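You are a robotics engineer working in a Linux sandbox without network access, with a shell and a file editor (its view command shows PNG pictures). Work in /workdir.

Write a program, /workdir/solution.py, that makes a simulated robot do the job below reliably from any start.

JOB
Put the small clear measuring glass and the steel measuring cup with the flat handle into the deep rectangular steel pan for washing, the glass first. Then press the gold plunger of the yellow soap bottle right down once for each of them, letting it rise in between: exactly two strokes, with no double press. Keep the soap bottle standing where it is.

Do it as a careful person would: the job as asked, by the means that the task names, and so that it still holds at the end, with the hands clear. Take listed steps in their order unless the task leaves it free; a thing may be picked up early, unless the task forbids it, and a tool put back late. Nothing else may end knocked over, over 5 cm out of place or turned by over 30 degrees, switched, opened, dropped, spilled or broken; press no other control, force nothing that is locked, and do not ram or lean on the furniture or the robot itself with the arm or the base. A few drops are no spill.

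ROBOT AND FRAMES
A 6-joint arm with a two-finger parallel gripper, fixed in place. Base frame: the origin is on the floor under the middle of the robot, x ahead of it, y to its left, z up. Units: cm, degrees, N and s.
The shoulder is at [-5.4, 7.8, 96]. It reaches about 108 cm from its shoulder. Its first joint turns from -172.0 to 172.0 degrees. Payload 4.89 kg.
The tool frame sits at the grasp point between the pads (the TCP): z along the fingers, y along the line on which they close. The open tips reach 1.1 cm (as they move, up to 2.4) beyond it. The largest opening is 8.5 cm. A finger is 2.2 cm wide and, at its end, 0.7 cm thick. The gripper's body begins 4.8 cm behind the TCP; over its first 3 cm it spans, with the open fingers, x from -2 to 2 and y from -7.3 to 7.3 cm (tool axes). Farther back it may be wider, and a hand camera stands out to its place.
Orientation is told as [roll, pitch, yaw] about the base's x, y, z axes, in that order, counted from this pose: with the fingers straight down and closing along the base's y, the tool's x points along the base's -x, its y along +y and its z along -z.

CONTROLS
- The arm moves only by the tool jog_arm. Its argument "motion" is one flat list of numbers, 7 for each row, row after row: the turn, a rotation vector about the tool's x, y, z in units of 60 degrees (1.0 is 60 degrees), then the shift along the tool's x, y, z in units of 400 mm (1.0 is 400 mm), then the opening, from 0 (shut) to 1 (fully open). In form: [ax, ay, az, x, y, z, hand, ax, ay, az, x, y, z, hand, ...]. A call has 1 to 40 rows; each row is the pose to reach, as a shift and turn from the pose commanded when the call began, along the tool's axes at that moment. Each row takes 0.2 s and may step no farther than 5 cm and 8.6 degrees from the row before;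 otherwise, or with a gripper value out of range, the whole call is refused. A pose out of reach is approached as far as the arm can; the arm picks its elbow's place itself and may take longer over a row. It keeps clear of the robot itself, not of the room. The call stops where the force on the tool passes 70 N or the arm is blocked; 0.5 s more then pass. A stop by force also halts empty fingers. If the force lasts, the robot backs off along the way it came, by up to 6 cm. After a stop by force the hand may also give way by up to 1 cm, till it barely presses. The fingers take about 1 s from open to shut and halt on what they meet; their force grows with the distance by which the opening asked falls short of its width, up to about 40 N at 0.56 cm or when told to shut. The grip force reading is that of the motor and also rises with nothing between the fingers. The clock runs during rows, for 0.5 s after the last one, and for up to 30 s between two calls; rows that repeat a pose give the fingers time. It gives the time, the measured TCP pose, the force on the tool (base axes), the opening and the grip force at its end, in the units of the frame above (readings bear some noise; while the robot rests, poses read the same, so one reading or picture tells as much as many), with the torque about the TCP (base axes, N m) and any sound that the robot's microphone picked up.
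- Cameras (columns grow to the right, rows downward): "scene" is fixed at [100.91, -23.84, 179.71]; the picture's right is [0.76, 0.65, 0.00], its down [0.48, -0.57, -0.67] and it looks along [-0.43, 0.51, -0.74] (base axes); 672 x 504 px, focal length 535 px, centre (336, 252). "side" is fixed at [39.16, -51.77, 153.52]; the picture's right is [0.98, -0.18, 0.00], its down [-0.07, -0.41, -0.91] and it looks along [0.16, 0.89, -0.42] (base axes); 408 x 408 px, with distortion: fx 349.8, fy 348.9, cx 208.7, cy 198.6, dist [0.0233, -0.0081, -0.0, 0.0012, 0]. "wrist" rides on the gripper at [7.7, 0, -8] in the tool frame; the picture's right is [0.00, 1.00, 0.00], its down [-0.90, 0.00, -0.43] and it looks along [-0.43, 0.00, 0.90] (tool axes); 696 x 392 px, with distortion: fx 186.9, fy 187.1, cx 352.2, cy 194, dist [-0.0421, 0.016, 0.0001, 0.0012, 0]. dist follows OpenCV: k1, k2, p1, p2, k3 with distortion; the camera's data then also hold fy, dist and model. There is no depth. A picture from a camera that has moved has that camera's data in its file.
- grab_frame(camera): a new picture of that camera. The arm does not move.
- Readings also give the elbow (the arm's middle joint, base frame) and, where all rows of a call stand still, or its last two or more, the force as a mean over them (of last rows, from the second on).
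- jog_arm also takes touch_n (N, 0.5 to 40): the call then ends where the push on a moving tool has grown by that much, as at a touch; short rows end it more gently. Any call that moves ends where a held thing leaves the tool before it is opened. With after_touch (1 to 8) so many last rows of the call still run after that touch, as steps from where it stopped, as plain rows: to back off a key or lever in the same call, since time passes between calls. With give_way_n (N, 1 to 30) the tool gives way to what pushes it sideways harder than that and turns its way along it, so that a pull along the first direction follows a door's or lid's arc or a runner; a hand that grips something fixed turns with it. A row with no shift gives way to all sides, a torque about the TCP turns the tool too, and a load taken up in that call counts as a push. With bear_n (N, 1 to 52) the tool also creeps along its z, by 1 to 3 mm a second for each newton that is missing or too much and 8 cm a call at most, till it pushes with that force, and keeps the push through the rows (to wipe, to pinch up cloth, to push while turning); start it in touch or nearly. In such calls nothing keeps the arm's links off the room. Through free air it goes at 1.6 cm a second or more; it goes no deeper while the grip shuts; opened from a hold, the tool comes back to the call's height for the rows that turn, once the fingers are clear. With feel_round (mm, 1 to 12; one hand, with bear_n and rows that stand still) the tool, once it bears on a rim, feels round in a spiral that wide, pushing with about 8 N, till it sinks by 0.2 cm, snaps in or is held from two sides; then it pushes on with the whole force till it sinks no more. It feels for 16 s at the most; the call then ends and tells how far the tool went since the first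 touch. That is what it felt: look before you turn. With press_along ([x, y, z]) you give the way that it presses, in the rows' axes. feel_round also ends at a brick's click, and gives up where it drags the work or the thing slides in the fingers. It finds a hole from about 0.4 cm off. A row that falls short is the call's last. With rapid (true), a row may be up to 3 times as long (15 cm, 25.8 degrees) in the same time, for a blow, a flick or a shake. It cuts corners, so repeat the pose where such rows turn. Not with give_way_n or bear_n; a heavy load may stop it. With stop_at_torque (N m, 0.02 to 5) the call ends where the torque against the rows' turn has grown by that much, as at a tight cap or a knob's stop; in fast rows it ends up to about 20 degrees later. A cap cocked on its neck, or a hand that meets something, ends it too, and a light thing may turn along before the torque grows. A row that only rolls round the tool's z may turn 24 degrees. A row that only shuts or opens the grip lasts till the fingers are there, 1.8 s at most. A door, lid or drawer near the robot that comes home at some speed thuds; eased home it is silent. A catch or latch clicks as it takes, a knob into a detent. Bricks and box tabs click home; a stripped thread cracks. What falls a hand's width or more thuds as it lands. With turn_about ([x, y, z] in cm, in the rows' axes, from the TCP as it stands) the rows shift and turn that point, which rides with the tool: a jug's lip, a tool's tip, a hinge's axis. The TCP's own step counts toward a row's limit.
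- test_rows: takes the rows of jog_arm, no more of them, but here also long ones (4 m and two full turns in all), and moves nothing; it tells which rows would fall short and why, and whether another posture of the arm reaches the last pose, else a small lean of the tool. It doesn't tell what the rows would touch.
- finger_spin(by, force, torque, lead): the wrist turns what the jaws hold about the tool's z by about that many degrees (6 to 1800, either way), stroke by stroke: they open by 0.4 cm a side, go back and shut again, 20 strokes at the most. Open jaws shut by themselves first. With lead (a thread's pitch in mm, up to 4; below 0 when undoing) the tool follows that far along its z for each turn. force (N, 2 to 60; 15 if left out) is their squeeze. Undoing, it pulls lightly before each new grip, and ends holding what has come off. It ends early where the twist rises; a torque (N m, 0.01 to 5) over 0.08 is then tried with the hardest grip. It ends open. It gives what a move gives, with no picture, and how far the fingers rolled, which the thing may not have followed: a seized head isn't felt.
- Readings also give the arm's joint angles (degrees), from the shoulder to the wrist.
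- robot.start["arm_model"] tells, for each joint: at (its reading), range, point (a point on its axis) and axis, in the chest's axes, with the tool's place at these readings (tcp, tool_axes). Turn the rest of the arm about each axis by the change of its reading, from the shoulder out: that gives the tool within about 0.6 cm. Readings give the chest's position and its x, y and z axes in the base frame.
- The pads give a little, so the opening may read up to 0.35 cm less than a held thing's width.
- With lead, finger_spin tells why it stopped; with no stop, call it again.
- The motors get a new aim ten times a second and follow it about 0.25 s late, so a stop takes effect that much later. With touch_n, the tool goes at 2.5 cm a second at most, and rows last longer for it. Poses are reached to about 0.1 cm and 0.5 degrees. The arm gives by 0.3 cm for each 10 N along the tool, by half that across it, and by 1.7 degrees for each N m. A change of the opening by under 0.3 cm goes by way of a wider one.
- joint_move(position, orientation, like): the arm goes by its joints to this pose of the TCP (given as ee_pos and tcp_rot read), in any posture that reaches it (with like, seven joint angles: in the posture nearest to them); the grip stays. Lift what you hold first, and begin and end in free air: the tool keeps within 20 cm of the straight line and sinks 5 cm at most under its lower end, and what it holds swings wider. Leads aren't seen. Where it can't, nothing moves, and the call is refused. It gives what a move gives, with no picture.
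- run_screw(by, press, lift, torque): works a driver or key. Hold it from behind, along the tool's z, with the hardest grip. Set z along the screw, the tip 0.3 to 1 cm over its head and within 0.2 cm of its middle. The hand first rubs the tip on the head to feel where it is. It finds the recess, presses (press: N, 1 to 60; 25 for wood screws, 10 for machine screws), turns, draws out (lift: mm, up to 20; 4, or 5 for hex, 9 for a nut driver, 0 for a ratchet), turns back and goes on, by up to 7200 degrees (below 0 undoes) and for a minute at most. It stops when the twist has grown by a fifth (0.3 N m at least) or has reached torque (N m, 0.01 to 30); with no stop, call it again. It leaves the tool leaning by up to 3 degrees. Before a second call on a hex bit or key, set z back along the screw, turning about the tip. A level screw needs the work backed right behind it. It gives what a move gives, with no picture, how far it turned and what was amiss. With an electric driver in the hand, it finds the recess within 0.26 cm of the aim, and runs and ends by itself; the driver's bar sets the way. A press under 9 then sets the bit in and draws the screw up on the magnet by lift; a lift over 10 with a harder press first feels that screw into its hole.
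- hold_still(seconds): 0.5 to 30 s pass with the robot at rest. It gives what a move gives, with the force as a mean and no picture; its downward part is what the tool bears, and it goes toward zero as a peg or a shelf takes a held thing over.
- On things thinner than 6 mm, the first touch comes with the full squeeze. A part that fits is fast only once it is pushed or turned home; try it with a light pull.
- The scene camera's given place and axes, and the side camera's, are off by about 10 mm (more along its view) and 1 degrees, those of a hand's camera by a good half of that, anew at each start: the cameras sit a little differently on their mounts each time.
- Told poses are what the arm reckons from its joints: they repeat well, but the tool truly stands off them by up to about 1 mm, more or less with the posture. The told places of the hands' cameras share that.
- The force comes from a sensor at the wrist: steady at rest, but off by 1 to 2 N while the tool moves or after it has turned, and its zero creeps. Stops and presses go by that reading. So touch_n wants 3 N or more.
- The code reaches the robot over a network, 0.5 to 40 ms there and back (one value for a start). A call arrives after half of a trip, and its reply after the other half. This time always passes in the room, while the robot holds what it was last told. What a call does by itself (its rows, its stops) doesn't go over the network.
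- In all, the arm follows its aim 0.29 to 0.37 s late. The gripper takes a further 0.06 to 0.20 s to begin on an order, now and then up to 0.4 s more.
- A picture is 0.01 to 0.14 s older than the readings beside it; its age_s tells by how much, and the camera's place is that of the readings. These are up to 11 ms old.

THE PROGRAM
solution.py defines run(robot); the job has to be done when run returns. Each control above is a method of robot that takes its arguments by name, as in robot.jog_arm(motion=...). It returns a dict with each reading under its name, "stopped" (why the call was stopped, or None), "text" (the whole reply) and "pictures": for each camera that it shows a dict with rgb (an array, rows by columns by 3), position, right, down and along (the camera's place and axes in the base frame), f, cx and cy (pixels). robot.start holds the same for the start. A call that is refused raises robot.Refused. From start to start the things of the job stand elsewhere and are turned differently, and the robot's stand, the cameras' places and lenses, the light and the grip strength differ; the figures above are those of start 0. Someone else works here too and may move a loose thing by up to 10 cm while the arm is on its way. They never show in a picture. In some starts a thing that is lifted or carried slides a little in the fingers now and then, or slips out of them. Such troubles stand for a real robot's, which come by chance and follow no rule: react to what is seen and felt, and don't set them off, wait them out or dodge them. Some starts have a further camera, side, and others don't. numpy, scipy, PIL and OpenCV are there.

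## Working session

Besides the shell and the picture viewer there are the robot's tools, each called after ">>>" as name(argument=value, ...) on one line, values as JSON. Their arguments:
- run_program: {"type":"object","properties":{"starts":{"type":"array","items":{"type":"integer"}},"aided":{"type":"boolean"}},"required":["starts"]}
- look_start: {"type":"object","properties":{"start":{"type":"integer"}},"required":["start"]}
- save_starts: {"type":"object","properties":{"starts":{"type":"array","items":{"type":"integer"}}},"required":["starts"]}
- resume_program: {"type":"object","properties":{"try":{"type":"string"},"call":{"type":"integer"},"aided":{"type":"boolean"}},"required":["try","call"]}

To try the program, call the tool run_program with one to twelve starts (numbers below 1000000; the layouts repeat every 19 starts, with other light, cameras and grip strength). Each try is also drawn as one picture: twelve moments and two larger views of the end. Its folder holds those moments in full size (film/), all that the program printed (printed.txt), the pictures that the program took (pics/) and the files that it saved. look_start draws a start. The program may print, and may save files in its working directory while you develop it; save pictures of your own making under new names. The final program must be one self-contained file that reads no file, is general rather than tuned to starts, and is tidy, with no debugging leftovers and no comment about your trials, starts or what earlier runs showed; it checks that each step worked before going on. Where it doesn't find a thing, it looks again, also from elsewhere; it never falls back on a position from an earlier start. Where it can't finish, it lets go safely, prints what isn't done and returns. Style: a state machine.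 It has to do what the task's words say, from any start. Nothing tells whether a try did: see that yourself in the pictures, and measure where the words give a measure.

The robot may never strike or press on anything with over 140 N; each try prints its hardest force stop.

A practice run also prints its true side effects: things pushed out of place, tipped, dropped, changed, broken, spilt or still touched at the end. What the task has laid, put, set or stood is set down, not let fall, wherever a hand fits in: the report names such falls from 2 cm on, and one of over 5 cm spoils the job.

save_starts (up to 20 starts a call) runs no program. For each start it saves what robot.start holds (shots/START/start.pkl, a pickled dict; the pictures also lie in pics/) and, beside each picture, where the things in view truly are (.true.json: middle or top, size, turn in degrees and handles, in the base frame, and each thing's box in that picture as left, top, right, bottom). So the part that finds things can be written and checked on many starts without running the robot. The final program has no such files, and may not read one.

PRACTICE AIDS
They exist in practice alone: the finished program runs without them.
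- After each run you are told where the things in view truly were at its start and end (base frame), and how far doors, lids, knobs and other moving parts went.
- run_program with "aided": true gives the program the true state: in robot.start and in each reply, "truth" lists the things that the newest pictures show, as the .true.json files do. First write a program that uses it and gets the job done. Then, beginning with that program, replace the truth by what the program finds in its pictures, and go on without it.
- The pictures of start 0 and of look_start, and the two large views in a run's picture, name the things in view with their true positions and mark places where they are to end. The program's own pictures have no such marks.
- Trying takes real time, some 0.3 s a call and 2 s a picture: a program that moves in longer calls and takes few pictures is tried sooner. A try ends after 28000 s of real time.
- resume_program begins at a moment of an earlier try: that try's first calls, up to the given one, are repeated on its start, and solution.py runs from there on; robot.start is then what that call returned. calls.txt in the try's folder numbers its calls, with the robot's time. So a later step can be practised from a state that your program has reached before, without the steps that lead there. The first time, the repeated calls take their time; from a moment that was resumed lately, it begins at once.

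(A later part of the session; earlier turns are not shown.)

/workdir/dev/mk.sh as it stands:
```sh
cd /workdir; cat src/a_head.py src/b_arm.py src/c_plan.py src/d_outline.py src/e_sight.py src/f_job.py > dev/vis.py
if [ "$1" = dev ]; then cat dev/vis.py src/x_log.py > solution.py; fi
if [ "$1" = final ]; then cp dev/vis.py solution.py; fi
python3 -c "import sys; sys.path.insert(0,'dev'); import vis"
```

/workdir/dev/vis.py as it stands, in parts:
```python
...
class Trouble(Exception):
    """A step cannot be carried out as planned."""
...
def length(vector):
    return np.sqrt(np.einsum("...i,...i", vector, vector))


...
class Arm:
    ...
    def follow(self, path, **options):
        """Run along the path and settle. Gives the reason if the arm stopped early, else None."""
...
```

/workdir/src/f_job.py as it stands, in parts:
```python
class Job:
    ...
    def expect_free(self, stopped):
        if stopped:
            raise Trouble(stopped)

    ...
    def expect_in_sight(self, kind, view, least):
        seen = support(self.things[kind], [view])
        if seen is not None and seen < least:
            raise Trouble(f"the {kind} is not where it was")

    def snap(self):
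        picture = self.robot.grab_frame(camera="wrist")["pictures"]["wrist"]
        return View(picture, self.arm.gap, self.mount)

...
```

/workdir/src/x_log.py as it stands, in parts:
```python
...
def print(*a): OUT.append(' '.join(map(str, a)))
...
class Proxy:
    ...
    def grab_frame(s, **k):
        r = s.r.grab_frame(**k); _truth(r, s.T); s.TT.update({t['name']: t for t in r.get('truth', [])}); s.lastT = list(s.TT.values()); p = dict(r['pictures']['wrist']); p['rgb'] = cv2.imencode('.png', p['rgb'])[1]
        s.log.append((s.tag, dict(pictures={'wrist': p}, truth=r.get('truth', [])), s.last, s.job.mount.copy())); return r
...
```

```bash
cd /workdir && cat src/d_outline.py src/e_sight.py
```

```text
def strokes(points, tangents, weights):
    """Edge points with their tangents and weights, as rows of seven numbers.

    A weight's sign tells on which side of the tangent the thing lies.
    """
    shape = np.broadcast_shapes(points.shape[:-1], tangents.shape[:-1], np.shape(weights))
    rows = np.empty(shape + (7,), np.float32)
    rows[..., :3], rows[..., 3:6], rows[..., 6] = points, tangents, weights
    return rows


def joined(*parts):
    lead = np.broadcast_shapes(*(part.shape[:-2] for part in parts))
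    return np.concatenate([np.broadcast_to(part, lead + part.shape[-2:]) for part in parts], -2)


def weighted(part, positive, negative=None):
    """The strokes with their weights scaled; the negative ones apart, if that is asked."""
    scale = np.where(part[..., 6] > 0, positive, positive if negative is None else negative)
    return strokes(part[..., :3], part[..., 3:6], part[..., 6] * scale)


def cone_outline(eye, low, high, count):
    """Top circle, bottom circle and both sides of a cone whose ends are (radius, height).

    On the circles the weights are 1 along the silhouette, -1 within it and 0 where hidden.
    """
    slope = (high[0] - low[0]) / (high[1] - low[1])
    above = eye[..., 2:] - low[1]
    limit = (low[0] + slope * above) / (length(eye[..., :2])[..., None] + 1e-6)
    toward = bearing(eye)[..., None]
    angles = np.linspace(0.0, 360.0, count, endpoint=False)
    facing = np.where(np.cos(np.radians(angles - toward)) > limit, 1.0, -1.0)
    top = strokes(high[0] * level(angles) + high[1] * UP, level(angles + 90), -facing)
    bottom = strokes(low[0] * level(angles) + low[1] * UP, level(angles + 90),
                     np.where(above > 0, np.maximum(facing, 0), 1.0))
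    side = np.repeat([1.0, -1.0], count // 4)
    heights = np.tile(np.linspace(low[1], high[1], count // 4 + 2)[1:-1], 2)[:, None]
    outward = level(toward + side * np.degrees(np.arccos(limit.clip(-1, 1))))
    sides = strokes((low[0] + slope * (heights - low[1])) * outward + heights * UP,
                    slope * outward + UP, side * (np.abs(limit) < 1))
    return top, bottom[..., ::2, :], sides


def rim_loop(inset, corner, count):
    """A level loop that follows the pan's rim at an inset."""
    angles = np.concatenate([np.linspace(90.0 * k, 90.0 * k + 90.0, 8) for k in range(5)])[:33]
    centres = np.repeat([(1, 1), (-1, 1), (-1, -1), (1, -1), (1, 1)], 8, 0)[:33]
    loop = corner * level(angles) + np.c_[centres * (PAN_HALF - inset - corner),
                                          np.full(33, PAN_HEIGHT - 0.2)]
    run = np.r_[0.0, np.cumsum(length(np.diff(loop, axis=0)))]
    spots = np.linspace(0.0, run[-1], count, endpoint=False)
    here, ahead = (np.stack([np.interp(spots + step, run, column) for column in loop.T], -1)
                   for step in (0.0, 0.1))
    return strokes(here, (ahead - here) / 0.1, 1.0)


def pan_outline(eye, detail):
    return [("light", joined(rim_loop(0.0, PAN_CORNER, 20 * detail),
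                             rim_loop(PAN_FLANGE, PAN_CORNER - 0.9, 28 * detail)))]


def bottle_outline(eye, detail):
    """The gold parts: the plunger's head and the collar under it."""
    head = (PLUNGER_RADIUS, PLUNGER_HEIGHT - 0.8), (PLUNGER_RADIUS, PLUNGER_HEIGHT)
    top, bottom, sides = cone_outline(eye, *head, 12 * detail)
    collar = cone_outline(eye, (1.42, 12.3), (1.42, 14.0), 8 * detail)[2]
    return [("gold", joined(weighted(top, 1.0, 0.0), weighted(joined(bottom, sides, collar), 0.5)))]


def glass_outline(eye, detail):
    """The glass darkens and tints what lies behind it, but its flanks may shine."""
    top, bottom, sides = cone_outline(eye, (GLASS_FOOT, 0), (GLASS_RIM - 0.03, GLASS_HEIGHT), 20 * detail)
    return [("light", joined(weighted(top, 0.3, 0.6), weighted(bottom, 0.6), sides)),
            ("shade", weighted(top, 1.0, 0.0)),
            ("green", joined(weighted(top, 0.7, 0.0), weighted(sides, 0.7)))]


def cup_parts(eye, detail):
    """Rim, bottom, sides and handle of the cup."""
    along = np.linspace(0.08, 1.0, 5 * detail)
    x = CUP_RIM + along * (HANDLE_END - HANDLE_HALF - CUP_RIM)
    half, z = HANDLE_HALF - 0.2 * (1 - along), np.full(len(along), CUP_HEIGHT - 0.3)
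    flanks = [strokes(np.c_[x, side * half, z], level(0.0), 1.0) for side in (1, -1)]
    angles = np.array([-50.0, 0.0, 50.0])
    end = strokes(HANDLE_HALF * level(angles) + (x[-1], 0.0, z[-1]), level(angles + 90), 1.0)
    body = cone_outline(eye, (CUP_FOOT, 0), (CUP_RIM, CUP_HEIGHT - 0.2), 20 * detail)
    return (*body, joined(*flanks, end))


def fallen_cup_parts(eye, detail):
    """The cup's parts, without what its body hides from an eye that is not over its mouth."""
    rim, bottom, sides, handle = cup_parts(eye, detail)
    ray = eye[..., None, :] - handle[:, :3]
    probes = handle[:, :3] + np.multiply.outer([2.5, 5.0], ray / length(ray)[..., None])
    hidden = np.any((length(probes[..., :2]) < CUP_RIM) & (ray[..., 2] < 0), 0)
    return weighted(rim, eye[..., 2:] > CUP_HEIGHT, 1.0), bottom, sides, weighted(handle, ~hidden)


def cup_outline(eye, detail):
    rim, bottom, sides, handle = cup_parts(eye, detail)
    return [("light", joined(rim, weighted(joined(bottom, sides), 0.4))), ("light", handle)]


def upturned_cup_outline(eye, detail):
    rim, bottom, sides, handle = fallen_cup_parts(eye, detail)
    return [("light", joined(rim, bottom, weighted(sides, 0.5))), ("light", handle)]


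def lying_cup_outline(eye, detail):
    """A lying cup shows its handle only edge-on, but its wall mirrors the room in stripes."""
    rim, bottom, sides, handle = fallen_cup_parts(eye, detail)
    angles, z = grid(np.linspace(-50.0, 50.0, 4 * detail), np.linspace(0.8, CUP_HEIGHT - 0.9, 3)).T
    outward, slope = level(bearing(eye)[..., None] + angles), (CUP_RIM - CUP_FOOT) / CUP_HEIGHT
    stripes = strokes(CUP_FOOT * outward + z[:, None] * (slope * outward + UP), slope * outward + UP, 1.6)
    parts = (stripes, weighted(rim, 0.7), weighted(bottom, 1.5), weighted(sides, 0.6), weighted(handle, 0.25))
    return [("light", part) for part in parts]


def pads_outline(eye, detail):
    """The pale edge faces of the open fingers' pads, in the tool frame."""
    corners = np.array([(1.1, 4.4, -2.65), (1.1, 5.0, -2.65), (1.1, 5.0, 0.95), (1.1, 4.4, 0.95)])
    parts = []
    for start, end, count in zip(corners, np.roll(corners, -1, 0), (3, 6, 3, 6)):
        points = np.linspace(start, end, count * detail + 2)[1:-1]
        parts += [strokes(points * (1, side, 1), (end - start) * (1, side, 1), -side) for side in (1, -1)]
    return [("shade", joined(*parts))]


# Each gives the parts of a thing's outline, as seen from an eye in the thing's own frame,
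# and for each part the channel of the picture in which it shows.
OUTLINES = {"pan": pan_outline, "bottle": bottle_outline, "glass": glass_outline, "cup": cup_outline,
            "upturned cup": upturned_cup_outline, "lying cup": lying_cup_outline, "pads": pads_outline}
# The score from which a match is beyond doubt.
SURE = {"pan": 0.5, "bottle": 0.6, "glass": 0.38, "cup": 0.5, "upturned cup": 0.48, "lying cup": 0.35}


class View:
    """One picture of the wrist camera, with the edge maps made from it.

    All views share the mount: the camera's shift and turn from its told place.
    """
    FINE, NEAR = 3, 48.0
    GRAIN = {"light": (1.0, 0.012), "shade": (1.0, 0.012), "green": (1.5, 0.001), "gold": (1.0, 0.012)}

    def __init__(self, picture, gap, mount):
        self.rgb = picture["rgb"]
        self.told_axes = np.array([picture["right"], picture["down"], picture["along"]], float)
        self.told_eye = np.array(picture["position"], float)
        self.focal = np.array([picture["f"], picture.get("fy", picture["f"])], np.float32)
        self.centre = np.array([picture["cx"], picture["cy"]], np.float32)
        self.dist = [float(k) for k in picture.get("dist", np.zeros(5))]
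        self.mount = mount
        self.free = self._beside_hand(gap)
        self.dull = self._without_colour()
        self.maps = {}

    @property
    def axes(self):
        return Rotation.from_rotvec(self.mount[3:], degrees=True).as_matrix() @ self.told_axes

    @property
    def eye(self):
        return self.told_eye + self.mount[:3] @ self.told_axes

    def pixels(self, points):
        """Columns and rows of points that are given in the camera's axes."""
        depth = np.maximum(points[..., 2], 0.5)
        x, y = (points[..., 0] / depth).clip(-3, 3), (points[..., 1] / depth).clip(-3, 3)
        k1, k2, p1, p2, k3 = self.dist
        r2 = x * x + y * y
        gain = 1 + r2 * (k1 + r2 * (k2 + r2 * k3))
        bent = (x * gain + 2 * p1 * x * y + p2 * (r2 + 2 * x * x),
                y * gain + 2 * p2 * x * y + p1 * (r2 + 2 * y * y))
        return np.stack(bent, -1) * self.focal + self.centre

    def _beside_hand(self, gap):
        """1 where the picture shows the room, 0 where it may show the hand."""
        free = np.zeros(self.rgb.shape[:2], np.float32)
        free[3:-3, 3:-3] = 1
        inner, tip = gap / 2 - 0.25, finger_tip(gap) + 0.35
        parts = [((-1.3, 1.3), (inner, inner + 1.4), (tip, tip - 4.2)),
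                 ((-1.6, 2.1), (inner, inner + 3.5), (tip - 4.2, -4.5)),
                 ((-2.0, 2.2), (0, 8.0), (-4.6, -6.5))]
        for part in parts:
            for side in (1, -1):
                corners = (grid(*part) * (1, side, 1) - CAMERA_PLACE) @ CAMERA_AXES.T
                cv2.fillConvexPoly(free, cv2.convexHull(self.pixels(corners).astype(np.int32)), 0)
        return free

    def _without_colour(self):
        """0 on and beside things that are too vivid to be steel or glass, else 1."""
        smooth = cv2.blur(self.rgb, (3, 3))
        return cv2.erode(np.float32(smooth.min(2) + 8.0 > 0.35 * smooth.max(2)), np.ones((7, 7)))

    def gradient(self, channel):
        if channel not in self.maps:
            red, green, blue = np.moveaxis(self.rgb.astype(np.float32), -1, 0)
            total = red + green + blue + 30
            if channel == "gold":
                image = (np.minimum(red, 1.4 * green) - blue) / (total + 30)
            elif channel == "green":
                image = (green - red) / total
            else:
                image = -np.log(total)
            if channel == "light":
                image -= cv2.GaussianBlur(image, (0, 0), 3.0)
            image = cv2.GaussianBlur(image, (0, 0), self.GRAIN[channel][0])
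            self.maps[channel] = np.dstack([cv2.Sobel(image, cv2.CV_32F, *order, scale=1 / 8)
                                            for order in ((1, 0), (0, 1))])
        return self.maps[channel]

    def directions(self, channel, blur):
        """Edge directions of about unit length, spread by the blur; for light, of either sign."""
        gradient = self.gradient(channel)
        x, y = np.moveaxis(gradient, -1, 0) / np.hypot(length(gradient), self.GRAIN[channel][1])
        field = np.dstack([x * x - y * y, 2 * x * y] if channel == "light" else [x, y])
        field *= self.free[..., None]
        if channel == "light":
            field *= self.dull[..., None]
        if blur:
            field = cv2.GaussianBlur(field, (0, 0), blur) * float(np.hypot(1, blur / 2.5))
        return np.dstack([field, self.free])

    def blueness(self, points):
        """How blue the picture is at the points, and whether it shows the room there."""
        places = self.pixels((points - self.eye) @ self.axes.T).astype(np.float32)
        red, green, blue = np.moveaxis(cv2.remap(self.rgb, places, None, cv2.INTER_LINEAR) / 255.0, -1, 0)
        return (blue - red) / (red + green + blue + 0.12), cv2.remap(self.free, places, None, cv2.INTER_NEAREST)

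    def edges(self, thing, detail=FINE):
        """Channel, pixel places, normals and weights of the edges that the thing would show."""
        axes, origin = thing.frame()
        eye = np.einsum("...i,...ij->...j", self.eye - origin, axes).astype(np.float32)
        turn = np.swapaxes(self.axes @ axes, -1, -2).astype(np.float32)
        for channel, rows in OUTLINES[thing.looks](eye, detail):
            points = (rows[..., :3] - eye[..., None, :]) @ turn
            normals = np.cross(rows[..., 3:6] @ turn, points)[..., :2]
            normals /= length(normals)[..., None] + 1e-6
            yield channel, self.pixels(points), normals, rows[..., 6] * (points[..., 2] > 3)

    def match(self, guesses, slack):
        """For each part of many guesses: agreement with the picture, weight in view, whole weight."""
        distances = length(guesses.at - self.eye)
        blur = 0.5 * slack * self.focal[0] / np.percentile(distances, 30)
        batches, fields = [], {}
        for first in range(0, len(distances), 3000):
            some = slice(first, first + 3000)
            batch, parts = replace(guesses, at=guesses.at[some], yaw=guesses.yaw[some]), []
            for channel, places, normals, weights in self.edges(batch, 1 if slack > 0.5 else self.FINE):
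                if channel not in fields:
                    fields[channel] = self.directions(channel, blur)
                seen = cv2.remap(fields[channel], places, None, cv2.INTER_LINEAR)
                x, y = np.moveaxis(normals, -1, 0)
                if channel == "light":
                    x, y, weights = x * x - y * y, 2 * x * y, np.abs(weights)
                parts.append([np.sum((seen[..., 0] * x + seen[..., 1] * y) * weights, -1),
                              np.sum(seen[..., 2] * np.abs(weights), -1), np.sum(np.abs(weights), -1)])
            batches.append(np.swapaxes(parts, 0, 1))
        sums = np.concatenate(batches, -1)
        sums[:2] *= np.minimum(self.NEAR / distances, 1.0) ** 2
        return sums

    def offsets(self, thing, window):
        """How far along each outline normal the nearest clear edge lies, and how sure that is."""
        steps = np.arange(-2 * window, 2 * window + 0.1, 0.25, dtype=np.float32)
        found = []
        for channel, places, normals, weights in self.edges(thing):
            rays = places[:, None] + steps[:, None] * normals[:, None]
            gradient = cv2.remap(self.gradient(channel), rays, None, cv2.INTER_CUBIC)
            across = np.einsum("ijk,ik->ij", gradient, normals) * np.sign(weights)[:, None]
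            across = np.abs(across) if channel == "light" else np.maximum(across, 0)
            clear = (across / np.hypot(length(gradient), self.GRAIN[channel][1])) ** 3
            peak = (across > np.roll(across, 1, 1)) & (across >= np.roll(across, -1, 1))
            merit = clear * across ** 0.25 * peak * np.exp(-0.5 * (steps / window) ** 2)
            merit *= cv2.remap(self.free, rays, None, cv2.INTER_NEAREST)
            best = np.arange(len(places)), merit.argmax(1)
            found.append((steps[best[1]], clear[best] * (merit[best] > 0) * np.abs(weights)))
        return np.concatenate(found, 1)


def scores(guesses, views, slack=0.0):
    """How well each guess fits the views, from about 0 to 1; slack forgives so many cm.

    A part that is hidden in all views, or fits worse than the rest, draws the score down.
    """
    agreement, seen, whole = sum(view.match(guesses, slack) for view in views)
    due = np.maximum(seen, whole * max(0.3, 0.6 / len(views))) + 1e-6
    mean = agreement.sum(0) / due.sum(0)
    return mean - 1.2 * np.maximum(mean * due - agreement, 0).sum(0) / due.sum(0)


def one_guess(thing):
    return replace(thing, at=thing.at[None], yaw=np.array([thing.yaw]))


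def label_credit(glass, views):
    """What the blue label adds to a glass's score: it shows where the clear wall does not."""
    z = LABEL_HEIGHT + np.array([-0.5, 0.0, 0.5, -2.1, 1.9])[:, None, None]
    radius = np.interp(z, [0.0, GLASS_HEIGHT], [GLASS_FOOT, GLASS_RIM])
    rings = glass.to_base(radius * level(np.arange(0.0, 360.0, 10.0)) + z * UP)
    contrast = np.mean([(blue[:3].mean(0) - blue[3:].max(0)) * free.min(0)
                        for blue, free in (view.blueness(rings) for view in views)], 0)
    patches = np.mean([np.roll(contrast, step) for step in range(-2, 3)], 0)
    return np.clip(patches.max() - 0.02, 0.0, 0.18)


def scored(thing, views):
    credit = label_credit(thing, views) if thing.kind == "glass" else 0.0
    return replace(thing, score=float(scores(one_guess(thing), views)[0] + credit))


def sureness(thing):
    """The score as a share of that which leaves no doubt."""
    return thing.score / SURE[thing.looks]


def support(thing, views):
    """How well the visible part of the outline fits; None if too little of it is in any view."""
    sums = np.array([view.match(one_guess(thing), 0.35).sum((1, 2)) for view in views])
    agreement, seen, _ = sums[sums[:, 1] > 0.35 * sums[:, 2]].sum(0)
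    return agreement / seen if seen else None


def fit(things, views, mount=None):
    """Slide the things' outlines onto the pictured edges; if given, adjust the mount too."""
    own = 3 * len(things)
    state = prior = np.r_[np.zeros(own), [] if mount is None else mount]
    spread = np.r_[np.tile([3.0, 3.0, 15.0], len(things)), 0.12, 0.15, 0.2, 0.5, 0.5, 0.5][:len(state)]

    def placed(values):
        if mount is not None:
            mount[:] = values[own:]
        return [replace(thing, at=thing.at + (x, y, 0), yaw=thing.yaw + turn)
                for thing, (x, y, turn) in zip(things, values[:own].reshape(-1, 3))]

    def drawn(values):
        parts = [part[1:3] for thing in placed(values) for view in views for part in view.edges(thing)]
        return np.concatenate(parts, 1)

    for window in (3.0, 2.0, 1.5, 1.5) if mount is None else (4.0, 3.0, 2.0, 2.0, 1.5, 1.5):
        found = [view.offsets(thing, window) for thing in placed(state) for view in views]
        offsets, sureness = np.concatenate(found, 1)
        places, normals = drawn(state)
        slopes = np.stack([np.sum((drawn(state + 0.02 * unit)[0] - places) * normals, 1) / 0.02
                           for unit in np.eye(len(state))], 1)
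        step = np.zeros(len(state))
        for _ in range(4):
            weights = 0.2 * sureness / (1 + ((offsets - slopes @ step) / (0.6 * window)) ** 2)
            step = np.linalg.solve(slopes.T @ (slopes * weights[:, None]) + np.diag(spread ** -2.0),
                                   slopes.T @ (weights * offsets) - (state - prior) / spread ** 2)
        state = state + step
    return [scored(thing, views) for thing in placed(state)]


def mount_from_pads(views):
    """The camera's shift on its mount, from where the open pads show in all the views."""
    view = copy(views[0])
    view.rgb, view.maps = np.mean([each.rgb for each in views], 0), {}
    view.told_eye, view.told_axes, view.mount = CAMERA_PLACE, CAMERA_AXES, np.zeros(6)
    view.free = np.ones_like(view.free)
    best = np.zeros(3)
    for step, count in ((0.2, 13), (0.08, 4), (0.02, 4)):
        shifts = best + step * grid(*[np.arange(-count, count + 1)] * 3)
        values = scores(Thing("pads", -shifts @ CAMERA_AXES, np.zeros(len(shifts))), [view], step)
        best = shifts[values.argmax()]
    return np.r_[best, 0.0, 0.0, 0.0]


def leaders(places, values, count, cell):
    """Indices of the best guesses, one to a cell of that size in x, y and yaw."""
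    order = np.argsort(-values)[:40 * count]
    first = np.unique(np.round(places[order] / cell), axis=0, return_index=True)[1]
    return order[np.sort(first)[:count]]


def search(kind, rest, spots, views, count=1):
    """The best places for a thing near the spots, found from coarse to fine; the best first."""
    if kind == "bottle" or (kind, rest) == ("glass", "upright"):
        turn, yaws, turns = 1.0, [0.0], [0]
    else:
        turn = 6.0 if kind == "pan" else 12.0
        yaws, turns = turn * np.arange(30), [-1, 0, 1]
    places = np.c_[np.repeat(spots, len(yaws), 0), np.tile(yaws, len(spots))]
    step = np.array([SPOT_STEP, SPOT_STEP, 1.0, turn])
    for keep, cell in ((400, 1.0), (80, 2.5), (20, 10.0)):
        values = scores(Thing(kind, places[:, :3], places[:, 3], rest), views, step[0])
        places = places[leaders(places, values, keep, cell * step)]
        step = step / 2
        places = (places[:, None] + step * grid([-1, 0, 1], [-1, 0, 1], [0], turns)).reshape(-1, 4)
    values = scores(Thing(kind, places[:, :3], places[:, 3], rest), views)
    best = []
    for place in places[np.argsort(-values)]:
        if len(best) < count + (3 if kind == "glass" else 1) and all(length(place[:3] - other.at) > 2.0 for other in best):
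            best.append(Thing(kind, place[:3], place[3], rest))
    return best_first(fit([thing], views)[0] for thing in best)[:count]


def best_first(things):
    return sorted(things, key=sureness, reverse=True)


def spots_round(centre, radius):
    """Level places within the radius, as close together as a search needs them."""
    offsets = grid(*[np.arange(-radius, radius + 0.1, SPOT_STEP)] * 2, [0])
    return centre + offsets[length(offsets) <= radius]
```

```bash
cd /workdir && cat src/f_job.py; cat src/x_log.py; cat src/y_sab.py
```

```text
class Job:
    """The job as a state machine: each state is a method that returns the next state."""
    SWEEPS = ((66.0, 33.0, (54, 32, 10, -12)), (72.0, 30.0, (64, 43, 21, -1, -23)),
              (58.0, 38.0, (70, 45, 20, -5, -30)))
    MOST_SETBACKS, MOST_SWEEPS = 14, 7

    def __init__(self, robot):
        self.robot, self.arm = robot, Arm(robot)
        self.things = {}
        self.plan = Planner(self.arm.reach, self.things)
        self.mount = np.zeros(6)
        self.waiting, self.strokes = ["glass", "cup"], 0
        self.leads = {kind: [] for kind in self.waiting}
        self.views, self.tried = [], []
        self.grasp = self.berth = self.press_pose = None
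        self.held = self.handled = self.laid = False
        self.setbacks = self.sweeps = self.looks = 0

    def run(self):
        state = self.survey
        while state:
            try:
                state = state()
            except (Trouble, self.robot.Refused) as trouble:
                print(f"Setback in {state.__name__}: {trouble}")
                self.setbacks += 1
                if state == self.give_up:
                    state = self.report
                else:
                    state = self.recover if self.setbacks < self.MOST_SETBACKS else self.give_up

    @property
    def kind(self):
        """The thing whose turn it is."""
        return self.waiting[0]

    def is_in_pan(self):
        return in_pan(self.things["pan"], self.things[self.kind])

    # Moving and looking.

    def go(self, pose, load=None, without=None):
        balls = hand_balls(max(self.arm.opening, self.arm.gap))
        balls = balls if load is None else np.vstack([balls, load])
        path = self.plan.route(self.arm.pose, pose, balls, without)
        if path is None:
            raise Trouble("there is no clear path")
        self.expect_free(self.arm.follow(path))

    def expect_free(self, stopped):
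        if stopped:
            raise Trouble(stopped)

    def check_hold(self):
        if self.arm.gap < WIDTH[self.kind] / 2:
            raise Trouble(f"the {self.kind} has slipped out")

    def expect_in_sight(self, kind, view, least):
        seen = support(self.things[kind], [view])
        if seen is not None and seen < least:
            raise Trouble(f"the {kind} is not where it was")

    def snap(self):
        picture = self.robot.grab_frame(camera="wrist")["pictures"]["wrist"]
        return View(picture, self.arm.gap, self.mount)

    def look(self, point, distance, headings):
        """Views of the point from headings that count from the way out of the robot."""
        outward = bearing(point - self.arm.reach.pivot)
        if abs(outward + headings[0] - self.arm.pose[3]) > abs(outward + headings[-1] - self.arm.pose[3]):
            headings = headings[::-1]
        views = []
        for heading in headings:
            self.go(self.plan.viewpoint(point, distance, outward + heading, self.arm.opening))
            views.append(self.snap())
        return views

    def inspect(self, thing):
        """Take two close views of a thing's place, from other sides each time."""
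        turn = 35.0 * (0, -1, 1)[self.looks % 3]
        self.looks += 1
        self.views = self.look(thing.at + 4.0 * UP, 17.0, (130.0 + turn, 230.0 + turn))
        self.has_moved("pan", self.views)

    def sweep(self):
        """Views of the whole counter, from other places each time."""
        radius, height, azimuths = self.SWEEPS[self.sweeps % len(self.SWEEPS)]
        self.sweeps += 1
        pivot = self.arm.reach.pivot
        if bearing(self.arm.position - pivot) < np.mean(azimuths):
            azimuths = azimuths[::-1]
        views = []
        for azimuth in azimuths:
            place = pivot + radius * level(float(azimuth))
            self.go(np.r_[place[:2], COUNTER + height, azimuth + 180.0, -12.0])
            views.append(self.snap())
        return views

    def counter_spots(self, centre, radius):
        """Places round the centre that lie on the part of the counter in reach."""
        spots = spots_round(np.r_[centre[:2], COUNTER], radius)
        outward = (spots - self.arm.reach.pivot)[:, :2]
        return spots[(np.abs(length(outward) - 75.0) < 31.0) & (np.abs(bearing(outward) - 22.0) < 60.0)]

    def candidates(self, kind, spots, views, count=1):
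        """Where the glass or cup may be: upright on the counter, or anyhow once it was handled."""
        for name, thing in self.things.items():
            if name not in self.waiting + ["pan"]:
                spots = spots[length((spots - thing.at)[:, :2]) > 4.0]
        rim = beyond_rim(self.things["pan"].to_own(spots))
        if not (self.handled and kind == self.kind):
            return search(kind, "upright", spots[rim > 0], views, count)
        floors = np.vstack([spots[rim > 0], spots[rim < -PAN_FOOT_INSET - 1.0] + PAN_FLOOR * UP])
        perches = spots[(np.abs(rim + 1.0) < 2.0) & (kind == "glass")] + PAN_HEIGHT * UP
        found = search(kind, "upright", np.vstack([floors, perches]), views, count)
        if count > 1 or sureness(found[0]) < 1.25:
            for rest in list(RESTS[kind])[1:]:
                found += search(kind, rest, floors, views, count)
        return best_first(found)[:count]

    def has_moved(self, kind, views):
        """Check a known thing against new views; if it clearly stands elsewhere, note its new place."""
        old = self.things[kind]
        still_there = support(old, views)
        if still_there is None or still_there > 0.3:
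            return False
        new = search(kind, old.rest, spots_round(old.at, 12.0), views)[0]
        if sureness(new) < 1.0 or new.score < still_there + 0.25:
            return False
        if kind == "pan":
            turn = wrap(2 * (new.yaw - old.yaw)) / 2
            for name, thing in self.things.items():
                if name != kind and in_pan(old, thing):
                    self.things[name] = carried(thing, old.at, new.at, turn)
        self.things[kind] = new
        return True

    # The states.

    def survey(self):
        """Find the pan and the bottle, learn how the camera sits, and gather leads for the rest."""
        if self.sweeps >= self.MOST_SWEEPS:
            return self.give_up
        views, spots = self.sweep(), self.counter_spots(self.arm.reach.pivot, 106.0)
        if self.sweeps == 1:
            self.mount[:] = mount_from_pads(views)
        bottle = search("bottle", "upright", spots + PAN_FLOOR * UP, views)[0]
        pan = search("pan", "upright", spots_round(bottle.at - PAN_FLOOR * UP, 17.0), views)[0]
        known = self.things.get("bottle")
        if min(sureness(pan), sureness(bottle)) >= 1.0 and (not known or length(bottle.at - known.at) > 1.5):
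            self.things.update(pan=pan, bottle=bottle)
            close = self.look(pan.at + PAN_HEIGHT * UP, 19.0, (70.0, 180.0, 290.0))
            self.things["pan"], self.things["bottle"] = fit([pan, bottle], views + close, self.mount)
        elif not known:
            return self.survey
        for kind in self.waiting:
            self.leads[kind] = self.candidates(kind, spots, views, 3)
            self.things[kind] = self.leads[kind][0]
        return self.find if self.waiting else self.aim

    def find(self):
        """Follow the leads with pairs of close views, until the thing is seen beyond doubt."""
        leads, kind = self.leads[self.kind], self.kind
        while leads:
            lead = leads.pop(0)
            for _ in range(3):
                self.inspect(lead)
                spots = self.counter_spots(lead.at, 14.0)
                thing = self.candidates(kind, spots, self.views)[0]
                if sureness(thing) >= 1.0:
                    self.things[kind] = thing
                    return self.next_step if self.laid and self.is_in_pan() else self.approach
                hint = self.candidates(kind, spots, self.views[-1:])[0]
                if sureness(hint) > 0.9:
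                    lead = hint
                elif sureness(thing) < 0.6 and not self.handled:
                    break
        return self.survey

    def approach(self):
        """Bring the open hand over the thing and make sure that it is still there."""
        for other in self.waiting[1:]:
            self.has_moved(other, self.views)
        thing, leads = self.things[self.kind], self.leads[self.kind]
        leads.insert(len(leads) if len(self.tried) % 3 == 2 else 0, thing)
        self.laid = False
        self.grasp = self.plan.pick(thing, self.arm.pose, self.tried)
        if self.is_in_pan() and (self.grasp is None or len(self.tried) > 3):
            print(f"The {self.kind} has fallen into the pan and cannot be set down anew.")
            return self.next_step
        if self.grasp is None and thing.looks == "cup" and len(self.tried) < 6:
            return self.tow
        if self.grasp is None:
            raise Trouble(f"there is no clear way to take the {self.kind}")
        self.go(backed(self.grasp, self.plan.STANDOFF))
        view = self.snap()
        if self.has_moved(self.kind, [view]):
            leads[0] = self.things[self.kind]
            return self.find
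        self.tried.append(self.grasp)
        self.expect_in_sight(self.kind, view, 0.2)
        self.things[self.kind] = fit([thing], self.views + [view])[0]
        self.grasp = shifted(self.grasp, self.things[self.kind].at - thing.at)
        return self.grip

    def tow(self):
        """Hook the shut fingers into a cup that cannot be gripped where it is, and slide it clear."""
        arm, cup = self.arm, self.things["cup"]
        hook, way = self.plan.towing(cup, arm.pose)
        self.tried.append(hook)
        arm.set_fingers(0.0)
        self.go(backed(hook, self.plan.STANDOFF))
        self.expect_in_sight("cup", self.snap(), 0.3)
        if not arm.move(hook, touch_n=5.0):
            arm.move(shifted(hook, self.plan.TOW * way), touch_n=8.0)
            arm.move(shifted(arm.pose, -1.5 * way))
        self.leads["cup"].insert(0, replace(cup, at=np.r_[arm.position[:2], COUNTER]))
        self.expect_free(arm.move(backed(arm.pose, self.plan.STANDOFF)))
        arm.set_fingers(FULL_GAP)
        return self.find

    def grip(self):
        """Lower the hand round the thing, shut it, and check the width."""
        arm = self.arm
        self.handled = True
        path = polyline(arm.pose, backed(self.grasp, self.plan.STANDOFF - 0.5), self.grasp)
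        self.expect_free(arm.follow(path[1:], touch_n=5.0))
        self.expect_in_sight(self.kind, self.snap(), 0.1)
        arm.set_fingers(0.0, 6)
        if not WIDTH[self.kind] - 1.3 < arm.gap < min(WIDTH[self.kind] + 1.0, FULL_GAP - 0.2):
            raise Trouble(f"the fingers did not close across the {self.kind}")
        self.grasp, self.held = arm.pose, True
        self.expect_free(arm.move(shifted(self.grasp, self.plan.LIFT * UP)))
        return self.carry

    def carry(self):
        """Take the thing to above a free place in the pan."""
        thing = self.things[self.kind]
        self.check_hold()
        self.berth = self.plan.berth(thing, self.grasp)[0]
        if self.berth is None:
            raise Trouble(f"there is no room for the {self.kind} in the pan")
        self.go(shifted(self.berth, self.plan.CARRY_HEIGHT * UP), load_balls(thing, self.grasp), self.kind)
        self.check_hold()
        views = [self.snap()]
        return self.carry if self.has_moved("pan", views) or self.has_moved("bottle", views) else self.lower

    def lower(self):
        """Set the thing on the pan's floor by touch, let go, and draw back."""
        arm = self.arm
        for push in (4.0, 7.0, 7.0):
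            before = arm.position[2]
            touched = arm.move(shifted(self.berth, -1.5 * UP), touch_n=push)
            self.check_hold()
            height = arm.position[2] - self.berth[2]
            if not touched or height < 0.6 or before - arm.position[2] < 0.3:
                break
        if not touched or height > 4.5:
            raise Trouble(f"the {self.kind} did not come to rest on the pan's floor")
        thing = carried(self.things[self.kind], self.grasp[:3], self.berth[:3], self.berth[3] - self.grasp[3])
        self.things[self.kind], self.leads[self.kind] = thing, [thing]
        arm.set_fingers(FULL_GAP, 6)
        self.held, self.laid = False, True
        self.expect_free(arm.move(backed(arm.pose, self.plan.STANDOFF)))
        return self.check

    def check(self):
        """See that the thing rests where it was set down."""
        for _ in range(2):
            self.inspect(self.things[self.kind])
            laid = self.things[self.kind]
            thing = search(self.kind, laid.rest, spots_round(laid.at, 2.4), self.views)[0]
            if sureness(thing) > 0.8:
                self.things[self.kind] = thing
                return self.next_step
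        return self.find

    def next_step(self):
        """The thing has been seen in the pan: go on to the next one, or to the soap."""
        self.waiting.pop(0)
        self.tried, self.handled, self.laid = [], False, False
        return self.find if self.waiting else self.aim

    def aim(self):
        """Find the plunger from close by and bring the shut fingers over it."""
        self.arm.set_fingers(0.0)
        views = self.look(self.things["bottle"].to_base(PLUNGER_HEIGHT * UP), 10.0, (110.0, 230.0))
        bottle = search("bottle", "upright", spots_round(self.things["bottle"].at, 12.0), views)[0]
        if sureness(bottle) < 1.0:
            return self.survey
        self.things["bottle"] = bottle
        self.press_pose = self.plan.pressing(self.arm.pose)
        self.go(shifted(self.press_pose, 4.0 * UP), without="bottle")
        return self.press

    def press(self):
        """One stroke: down in one go until the plunger bottoms, then up and clear of it."""
        arm, top = self.arm, self.press_pose
        self.expect_in_sight("bottle", self.snap(), 0.4)
        self.expect_free(arm.move(shifted(top, 1.0 * UP)))
        idle = arm.rest()
        arm.push_down(1.0 + STROKE + 0.9, 15, touch_n=35.0)
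        for _ in range(6):
            force, depth = arm.rest() - idle, top[2] - arm.position[2]
            if force > 20.0 or depth > STROKE + 1.0:
                break
            arm.push_down(0.3)
        bottomed = force > 15.0 and abs(depth - STROKE) < 0.6
        self.strokes += bottomed
        self.expect_free(arm.move(shifted(top, 4.0 * UP)))
        if not bottomed:
            raise Trouble("the plunger did not go down")
        arm.rest(1.0)
        return self.press if self.strokes < 2 else self.withdraw

    def withdraw(self):
        """Lift the hand well clear of everything."""
        pose = self.arm.pose
        with suppress(Trouble):
            self.arm.move(shifted(pose, max(CLEAR_HEIGHT + 12.0 - pose[2], 0.0) * UP))
        return self.report

    def let_go(self):
        """Free the hand: put a held thing back where it was taken, and draw away."""
        arm = self.arm
        if self.held and arm.gap < WIDTH[self.kind] / 2:
            self.leads[self.kind] = [replace(self.things[self.kind], at=np.r_[arm.position[:2], COUNTER])]
        elif self.held:
            load = load_balls(self.things[self.kind], self.grasp)
            self.go(self.arm.reach.within(shifted(self.grasp, 4.0 * UP)), load, self.kind)
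            arm.move(shifted(self.grasp, -1.0 * UP), touch_n=4.0)
        self.held = False
        arm.set_fingers(FULL_GAP, 6)
        if arm.position[2] < CLEAR_HEIGHT:
            with suppress(Trouble):
                arm.move(backed(arm.pose, self.plan.STANDOFF))

    def recover(self):
        self.let_go()
        if "pan" not in self.things:
            return self.survey
        return self.find if self.waiting else self.aim if self.strokes < 2 else self.withdraw

    def give_up(self):
        self.let_go()
        return self.withdraw

    def report(self):
        undone = [f"the {kind} is not in the pan" for kind in self.waiting]
        if self.strokes < 2:
            undone.append(f"{self.strokes} of the 2 soap strokes are made")
        print("Not done: " + "; ".join(undone) if undone else "Done.")


def run(robot):
    Job(robot).run()


# ---- dev logging tail ----
import pickle, time, builtins, traceback
np.set_printoptions(suppress=True, precision=2)
OUT = []
def print(*a): OUT.append(' '.join(map(str, a)))
def _truth(r, old):
    for t in r.get('truth', []):
        n = t['name']; c = np.array(t['centre'], float)
        if n == 'steel pan': k = Thing('pan', np.r_[c[:2], COUNTER], t['yaw'])
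        elif n == 'measuring glass': k = Thing('glass', np.r_[c[:2], t['foot_top_z'][0]], 0., 'upright', t['tilt'])
        elif n == 'measuring cup': k = Thing('cup', np.r_[c[:2], t['foot_top_z'][0]] - 4.35 * level(t['yaw']), t['yaw'], 'upright', t['tilt'])
        elif n == 'soap pump': k = Thing('bottle', np.r_[t['handles'][0][:2], COUNTER + PAN_FLOOR])
        else: continue
        o = old.get(k.kind)
        if o is not None and (length(o.at - k.at) > 0.12 or abs(o.score - k.score) > 2): print('      truth', k.kind, o.at, '->', k.at, 'd %.1f' % length(o.at - k.at), 'yaw', t.get('yaw'), 'tilt', t.get('tilt'))
        old[k.kind] = k
class Proxy:
    def __init__(s, r): s.r = r; s.start = r.start; s.Refused = r.Refused; s.log = []; s.T = {}; s.TT = {}; s.tag = ''; s.last = r.start; _truth(r.start, s.T)
    def grab_frame(s, **k):
        r = s.r.grab_frame(**k); _truth(r, s.T); s.TT.update({t['name']: t for t in r.get('truth', [])}); s.lastT = list(s.TT.values()); p = dict(r['pictures']['wrist']); p['rgb'] = cv2.imencode('.png', p['rgb'])[1]
        s.log.append((s.tag, dict(pictures={'wrist': p}, truth=r.get('truth', [])), s.last, s.job.mount.copy())); return r
    def __getattr__(s, n):
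        def f(**k):
            r = s.last = getattr(s.r, n)(**k)
            if r['stopped'] or r.get('sound'): print('    stop', r['time_s'], r['ee_pos'], r['ft_force'], r['finger_gap'], str(r['stopped'])[:70], r.get('sound', ''))
            if n == 'hold_still' and s.tag == 'press': print('    rest', r['ee_pos'][2], r['ft_force'])
            return r
        return f
SABOTAGE = None
def run(robot):
    px = Proxy(robot); j = px.job = Job(px); seq = []
    def desc(t):
        T = px.T.get(t.kind)
        return f"{t.kind} {t.rest[:7]} {t.at[:2]} y{t.yaw:.0f} s{t.score:.2f}" + (f" err {length((t.at - T.at)[:2]):.2f}" if T else '')
    def wrapped(name):
        f = getattr(j, name)
        def g():
            px.tag = name; seq.append(name[:2]); print(name, px.last['time_s'], j.arm.pose.round(1), 'gap', j.arm.gap, 'pic', len(px.log)); return f()
        g.__name__ = name; setattr(j, name, g)
    for n in 'survey find approach tow grip carry lower check next_step aim press withdraw recover give_up report'.split(): wrapped(n)
    G = globals(); s0, c0 = G['search'], G['scored']; depth = [0]
    def s1(kind, rest, spots, views, count=1):
        depth[0] += 1; r = s0(kind, rest, spots, views, count); depth[0] -= 1; print('   search', len(views), *[desc(t) + ' |' for t in r]); return r
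    def c1(t, views, *a):
        r = c0(t, views, *a)
        if not depth[0]: print('   scored', len(views), *a, desc(r))
        return r
    u0 = G['support']
    def u1(t, views):
        r = u0(t, views); print('   support', len(views), t.kind, r and round(r, 2)); return r
    G['search'], G['scored'], G['support'] = s1, c1, u1
    import os
    if SABOTAGE: SABOTAGE(j, px)
    try: j.run()
    except Exception: print(traceback.format_exc()); builtins.print(OUT[-1][-600:])
    finally:
        pickle.dump(px.log, open('log2.pkl', 'wb')); open('out.txt', 'w').write('\n'.join(OUT) + '\n')
        builtins.print(' '.join(seq), '|', *[o[:50] for o in OUT if o.startswith(('Setback', 'Done', 'Not done'))][-4:])


def SABOTAGE(j, px):
    rng = np.random.default_rng(int(px.start['pictures']['wrist']['rgb'].sum()) % 99991)
    done = set(); carry = j.carry; a = j.arm; j.MOST_SETBACKS = 9; j.MOST_SWEEPS = 4
    def sab():
        if j.kind in done: return carry()
        done.add(j.kind); mode = rng.choice(MODES); th = j.things[j.kind]; load = load_balls(th, j.grasp)
        b = j.plan.berth(th, j.grasp)[0]
        path = j.plan.route(a.pose, shifted(b, 13.5 * UP), np.vstack([hand_balls(a.gap), load]), j.kind)
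        d = beyond_rim(j.things['pan'].to_own(path[:, :3]))
        if mode == 'tilt':
            a.move(shifted(a.pose, (2.5 if j.kind == 'glass' else 7) * UP)); p = a.pose
            for lean in sorted((45., -40., 70., -30), key=lambda l: -abs(l - p[4])):
                if j.kind == 'glass' and abs(lean - p[4]) > 60: continue
                q = p.copy(); q[4] = lean
                if a.reach.allows(q) and j.plan.clearance(line(p, q), np.vstack([hand_balls(8.5), load]), j.kind).min() > 0.5: a.move(q); break
            a.set_fingers(FULL_GAP)
        else:
            ok = np.flatnonzero({'way': (d > 1) & (d < 14), 'rim': abs(d) < 3, 'over': d < -3}[mode]); i = max(int(rng.choice(ok)), 3) if len(ok) else 3
            if i > 3: j.expect_free(a.follow(path[:i - 2]))
            rest = path[i - 2:i + 4]; rows = a._in_steps(a._rows(rest)) / np.repeat([60., 40.], 3)
            op = np.where(np.arange(len(rows)) >= 1, 1., 0.)
            a.reading = px.jog_arm(motion=np.c_[rows, op].ravel().tolist()); a.opening = FULL_GAP
        a.rest(1); a.set_fingers(0.)
        print('SABOTAGE', j.kind, mode); builtins.print('sab', j.kind, mode, end='; ')
        return carry()
    sab.__name__ = 'carry'; j.carry = sab
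    pick = j.plan.pick; n = [0]
    def pk(t, *r):
        if t.kind == 'cup' and TOWING and not n[0]: n[0] = 1; return None
        return pick(t, *r)
    j.plan.pick = pk
```

```bash
cd /workdir && ls runs/015_start9 && sed -n 96,120p runs/015_start9/calls.txt | cut -c1-260; grep -n "stop\|SABOT\|Setback\|truth" runs/015_start9/out.txt | head -60
```

```text
calls.txt
film
film.png
log2.pkl
out.txt
pics
printed.txt
solution.py
96 264.3 s jog_arm
97 264.4 s grab_frame
98 268.4 s jog_arm
99 268.4 s grab_frame
100 271.2 s jog_arm
101 272.5 s jog_arm
102 274.9 s jog_arm
103 278.6 s jog_arm
104 280.3 s jog_arm
105 285.5 s jog_arm
106 285.5 s grab_frame
107 290.8 s jog_arm
108 290.9 s grab_frame
109 297.2 s jog_arm
110 297.2 s grab_frame
111 301.3 s jog_arm
112 301.3 s grab_frame
113 304.1 s jog_arm
114 305.4 s jog_arm
115 307.7 s jog_arm
116 311.4 s jog_arm
117 313.1 s jog_arm
118 315.5 s jog_arm
119 315.5 s grab_frame
120 320.2 s jog_arm
13:      truth glass [90.9 16.5 94. ] -> [88.9 10.6 94. ] d 6.2 yaw -38.0 tilt 0
26:SABOTAGE glass way
28:Setback in carry: the glass has slipped out
31:      truth glass [88.9 10.6 94. ] -> [78.6 22.3 92.9] d 15.6 yaw -60.0 tilt 83
65:      truth glass [78.6 22.3 92.9] -> [ 58.4  62.  106.7] d 46.6 yaw -106.0 tilt 83
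69:    stop 198.2 [58.46, 61.32, 96.87] [0.2, 0.8, 0.7] 5.08 stopped in row 6: the force on the tool changed by as much as was aske 
71:      truth glass [ 58.4  62.  106.7] -> [58.9 61.9 92.8] d 13.9 yaw -156.0 tilt 83
82:      truth cup [75.73 36.87 94.  ] -> [82.04 33.68 94.  ] d 7.1 yaw -80.0 tilt 0
91:    stop 274.9 [76.62, 35.27, 109.96] [1.6, -1.2, -2.0] 0.0 stopped in row 10: the held thing left the tool; the commanded pose is 
92:Setback in carry: stopped in row 10: the held thing left the tool; the commanded pose is now the measured one
95:      truth cup [82.04 33.68 94.  ] -> [82.49 36.59 94.  ] d 2.9 yaw -110.0 tilt 0
105:    stop 307.7 [79.97, 35.74, 110.34] [0.2, -0.7, -0.3] 0.0 stopped in row 9: the held thing left the tool; the commanded pose is  
106:Setback in carry: stopped in row 9: the held thing left the tool; the commanded pose is now the measured one
109:      truth cup [82.49 36.59 94.  ] -> [89.22 35.13 90.1 ] d 7.9 yaw -52.0 tilt 79
121:    stop 335.8 [89.67, 34.85, 96.94] [-0.1, -0.2, 1.5] 8.5 stopped in row 6: the force on the tool changed by as much as was aske 
122:Setback in grip: stopped in row 6: the force on the tool changed by as much as was asked; the commanded pose now lies on the row's line, as far along as the tool got
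136:    stop 374.5 [89.45, 35.34, 96.97] [0.1, -0.1, 1.2] 8.5 stopped in row 6: the force on the tool changed by as much as was aske 
137:Setback in grip: stopped in row 6: the force on the tool changed by as much as was asked; the commanded pose now lies on the row's line, as far along as the tool got
140:      truth cup [89.22 35.13 90.1 ] -> [89.32 35.23 90.1 ] d 0.1 yaw -52.0 tilt 79
151:    stop 412.8 [89.29, 35.01, 96.88] [0.0, -0.4, 0.5] 8.5 stopped in row 6: the force on the tool changed by as much as was aske 
152:Setback in grip: stopped in row 6: the force on the tool changed by as much as was asked; the commanded pose now lies on the row's line, as far along as the tool got
167:      truth cup [89.32 35.23 90.1 ] -> [ 57.13  49.82 104.8 ] d 38.3 yaw 142.0 tilt 78
171:    stop 462.3 [57.2, 50.3, 97.21] [-0.6, 0.1, 0.8] 7.38 stopped in row 6: the force on the tool changed by as much as was aske 
173:      truth cup [ 57.13  49.82 104.8 ] -> [56.78 49.45 91.  ] d 13.8 yaw 139.0 tilt 85
```

```bash
cd /workdir && cat > solution.py <<'E'
import numpy as np
def run(robot):
    s = robot.start
    print(s['ee_pos'], s['tcp_rot'], s['finger_gap'], s['grasp_force'], s['ft_force'], s['torque'])
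    from scipy.spatial.transform import Rotation
    ax = Rotation.from_euler('xyz', s['tcp_rot'], degrees=True).as_matrix() @ np.diag([-1., 1, -1])
    up = np.array([0, 0, 1.]) @ ax
    robot.grab_frame(camera='wrist')
    for i in range(10):
        r = robot.jog_arm(motion=[0, 0, 0, *(up * 2 / 40), 0])
        print(r['time_s'], r['ee_pos'], r['finger_gap'], r['grasp_force'], r['ft_force'], r['torque'], r['stopped'])
        robot.grab_frame(camera='wrist')
E
```

```text
(no output)
```

>>> resume_program(try="015_start9", call=101)

```text
start 9: the program ran to its end; ended at 282 s after 21 calls; force stops 0; side effects: none; picture: runs/016_start9/film.png
truly, at the start (base frame, cm): measuring glass middle [90.9, 16.5, 98.2], turned -38.0 degrees; steel pan middle [60.3, 55.6, 99.0], turned -45.0 degrees; measuring cup middle [77.5, 32.9, 96.6], turned -66.0 degrees; soap pump middle [71.2, 52.2, 110.8], slid to -0.0 (shut 0.0, open 1.2)
truly, at the end (base frame, cm): measuring glass middle [58.9, 61.9, 96.7], turned -156.0 degrees; steel pan middle [60.3, 55.6, 99.0], turned -45.0 degrees; measuring cup middle [81.4, 32.6, 96.6], turned -91.0 degrees; soap pump middle [71.2, 52.2, 110.8], slid to -0.0 (shut 0.0, open 1.2); soap bottle middle [72.0, 52.5, 101.3], turned -45.0 degrees; front right hob knob middle [103.1, 42.0, 95.6], turned to 0.0 degrees (shut 0.0, open 240.0); front left hob knob middle [108.8, 47.5, 95.6], turned to 0.0 degrees (shut 0.0, open 240.0); butter dish middle [102.2, 62.7, 96.8], turned -45.0 degrees
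truly, parts that move: soap pump slides from 0 (shut) to 12 (open) mm: -0 at the start, -0 to -0 on the way, -0 at the end; front right hob knob turns from 0 (shut) to 240 (open) degrees: 0 at the start, 0 to 0 on the way, 0 at the end; front left hob knob turns from 0 (shut) to 240 (open) degrees: 0 at the start, 0 to 0 on the way, 0 at the end; utensil drawer slides from 0 (shut) to 340 (open) mm: 0 at the start, 0 to 0 on the way, 0 at the end; rear left hob knob turns from 0 (shut) to 240 (open) degrees: 0 at the start, 0 to 0 on the way, 0 at the end
[82.05, 33.68, 98.28] [-0.2, -0.1, -109.4] 7.77 29.7 [0.3, 0.1, -1.5] [0.01, 0.0, 0.0]
273.6 [82.06, 33.69, 100.29] 7.77 29.3 [-0.1, -0.3, -1.6] [0.06, -0.02, -0.01] None
274.5 [82.07, 33.69, 102.31] 7.77 29.7 [0.0, -0.3, -1.6] [0.05, -0.03, 0.01] None
275.5 [82.05, 33.71, 104.27] 7.8 0.1 [0.1, 0.2, -0.6] [-0.03, 0.0, 0.0] None
276.7 [82.02, 33.7, 106.17] 0.73 1.5 [0.5, 0.2, -0.8] [-0.01, 0.05, 0.0] stopped in row 1: the held thing left the tool; the commanded pose is now the measured one
277.6 [82.0, 33.72, 108.2] 0.0 24.8 [0.0, -0.2, -0.8] [0.03, -0.02, -0.01] None
278.7 [82.01, 33.73, 110.23] 0.0 24.7 [0.3, 0.2, -0.5] [-0.02, 0.01, 0.0] None
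279.6 [81.91, 33.64, 110.66] 0.0 24.4 [0.2, 0.1, -0.3] [-0.01, -0.01, 0.0] None
280.6 [81.8, 33.66, 111.06] 0.0 25.0 [0.4, 0.0, -0.8] [-0.01, 0.03, 0.0] None
281.5 [81.64, 33.56, 111.53] 0.0 25.1 [0.2, 0.3, -0.5] [-0.04, 0.01, 0.0] None
282.5 [81.55, 33.52, 111.97] 0.0 24.6 [-0.1, -0.1, -0.7] [0.01, -0.06, 0.0] None
```

```bash
cd /workdir && python3 - <<'E'
import re
def sub(f, a, b):
    s = open('src/'+f).read(); assert s.count(a) == 1, (f, a, s.count(a)); open('src/'+f, 'w').write(s.replace(a, b))
sub('f_job.py', """        self.expect_free(arm.follow(path[1:], touch_n=5.0))
        self.expect_in_sight(self.kind, self.snap(), 0.1)
""", """        touched = arm.follow(path[1:], touch_n=5.0)
        if touched and length(arm.position - self.grasp[:3]) > 0.7:
            raise Trouble(f"the fingers met something on their way round the {self.kind}")
        self.expect_in_sight(self.kind, self.snap(), 0.1)
""")
E
sh dev/mk.sh final; awk 'length>100{print FILENAME": "FNR": "length}' src/[a-f]_*.py | wc -l;  awk 'length>108{print FILENAME": "FNR": "length": "$0}' src/[a-f]_*.py
python3 - <<'E'
import ast,re,collections
s=open('/workdir/solution.py').read()
t=ast.parse(s)
names=collections.Counter(re.findall(r'\b[A-Za-z_]\w*\b',s))
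defs=set()
for n in ast.walk(t):
    if isinstance(n,(ast.FunctionDef,ast.ClassDef)): defs.add(n.name)
    if isinstance(n,ast.Name) and isinstance(n.ctx,ast.Store): defs.add(n.id)
    if isinstance(n,ast.Attribute) and isinstance(n.ctx,ast.Store): defs.add(n.attr)
print([d for d in defs if names[d]<2])
E
python3 -m pyflakes solution.py 2>&1 | head; wc solution.py
```

```text
39
src/c_plan.py: 3: 111: CAMERA_BALLS = np.array([(8.5, 0, -9.3, 2.6), (5.5, 0, -11.5, 1.5), (-4.8, 0, -8.5, 2.2), (-4.8, 0, -11, 2.2)])
src/c_plan.py: 185: 111:         beside = min(pan.to_base(np.outer([1, -1], [PAN_HALF[0] + 18.0, 0, 0])), key=lambda spot: abs(spot[1]))
src/d_outline.py: 118: 110:     parts = (stripes, weighted(rim, 0.7), weighted(bottom, 1.5), weighted(sides, 0.6), weighted(handle, 0.25))
src/e_sight.py: 94: 112:         return (blue - red) / (red + green + blue + 0.12), cv2.remap(self.free, places, None, cv2.INTER_NEAREST)
src/e_sight.py: 259: 123:         if len(best) < count + (3 if kind == "glass" else 1) and all(length(place[:3] - other.at) > 2.0 for other in best):
src/f_job.py: 152: 109:         if min(sureness(pan), sureness(bottle)) >= 1.0 and (not known or length(bottle.at - known.at) > 1.5):
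src/f_job.py: 264: 110:         thing = carried(self.things[self.kind], self.grasp[:3], self.berth[:3], self.berth[3] - self.grasp[3])
[]
python3.13: No module named pyflakes
 1316  7301 62143 solution.py
```

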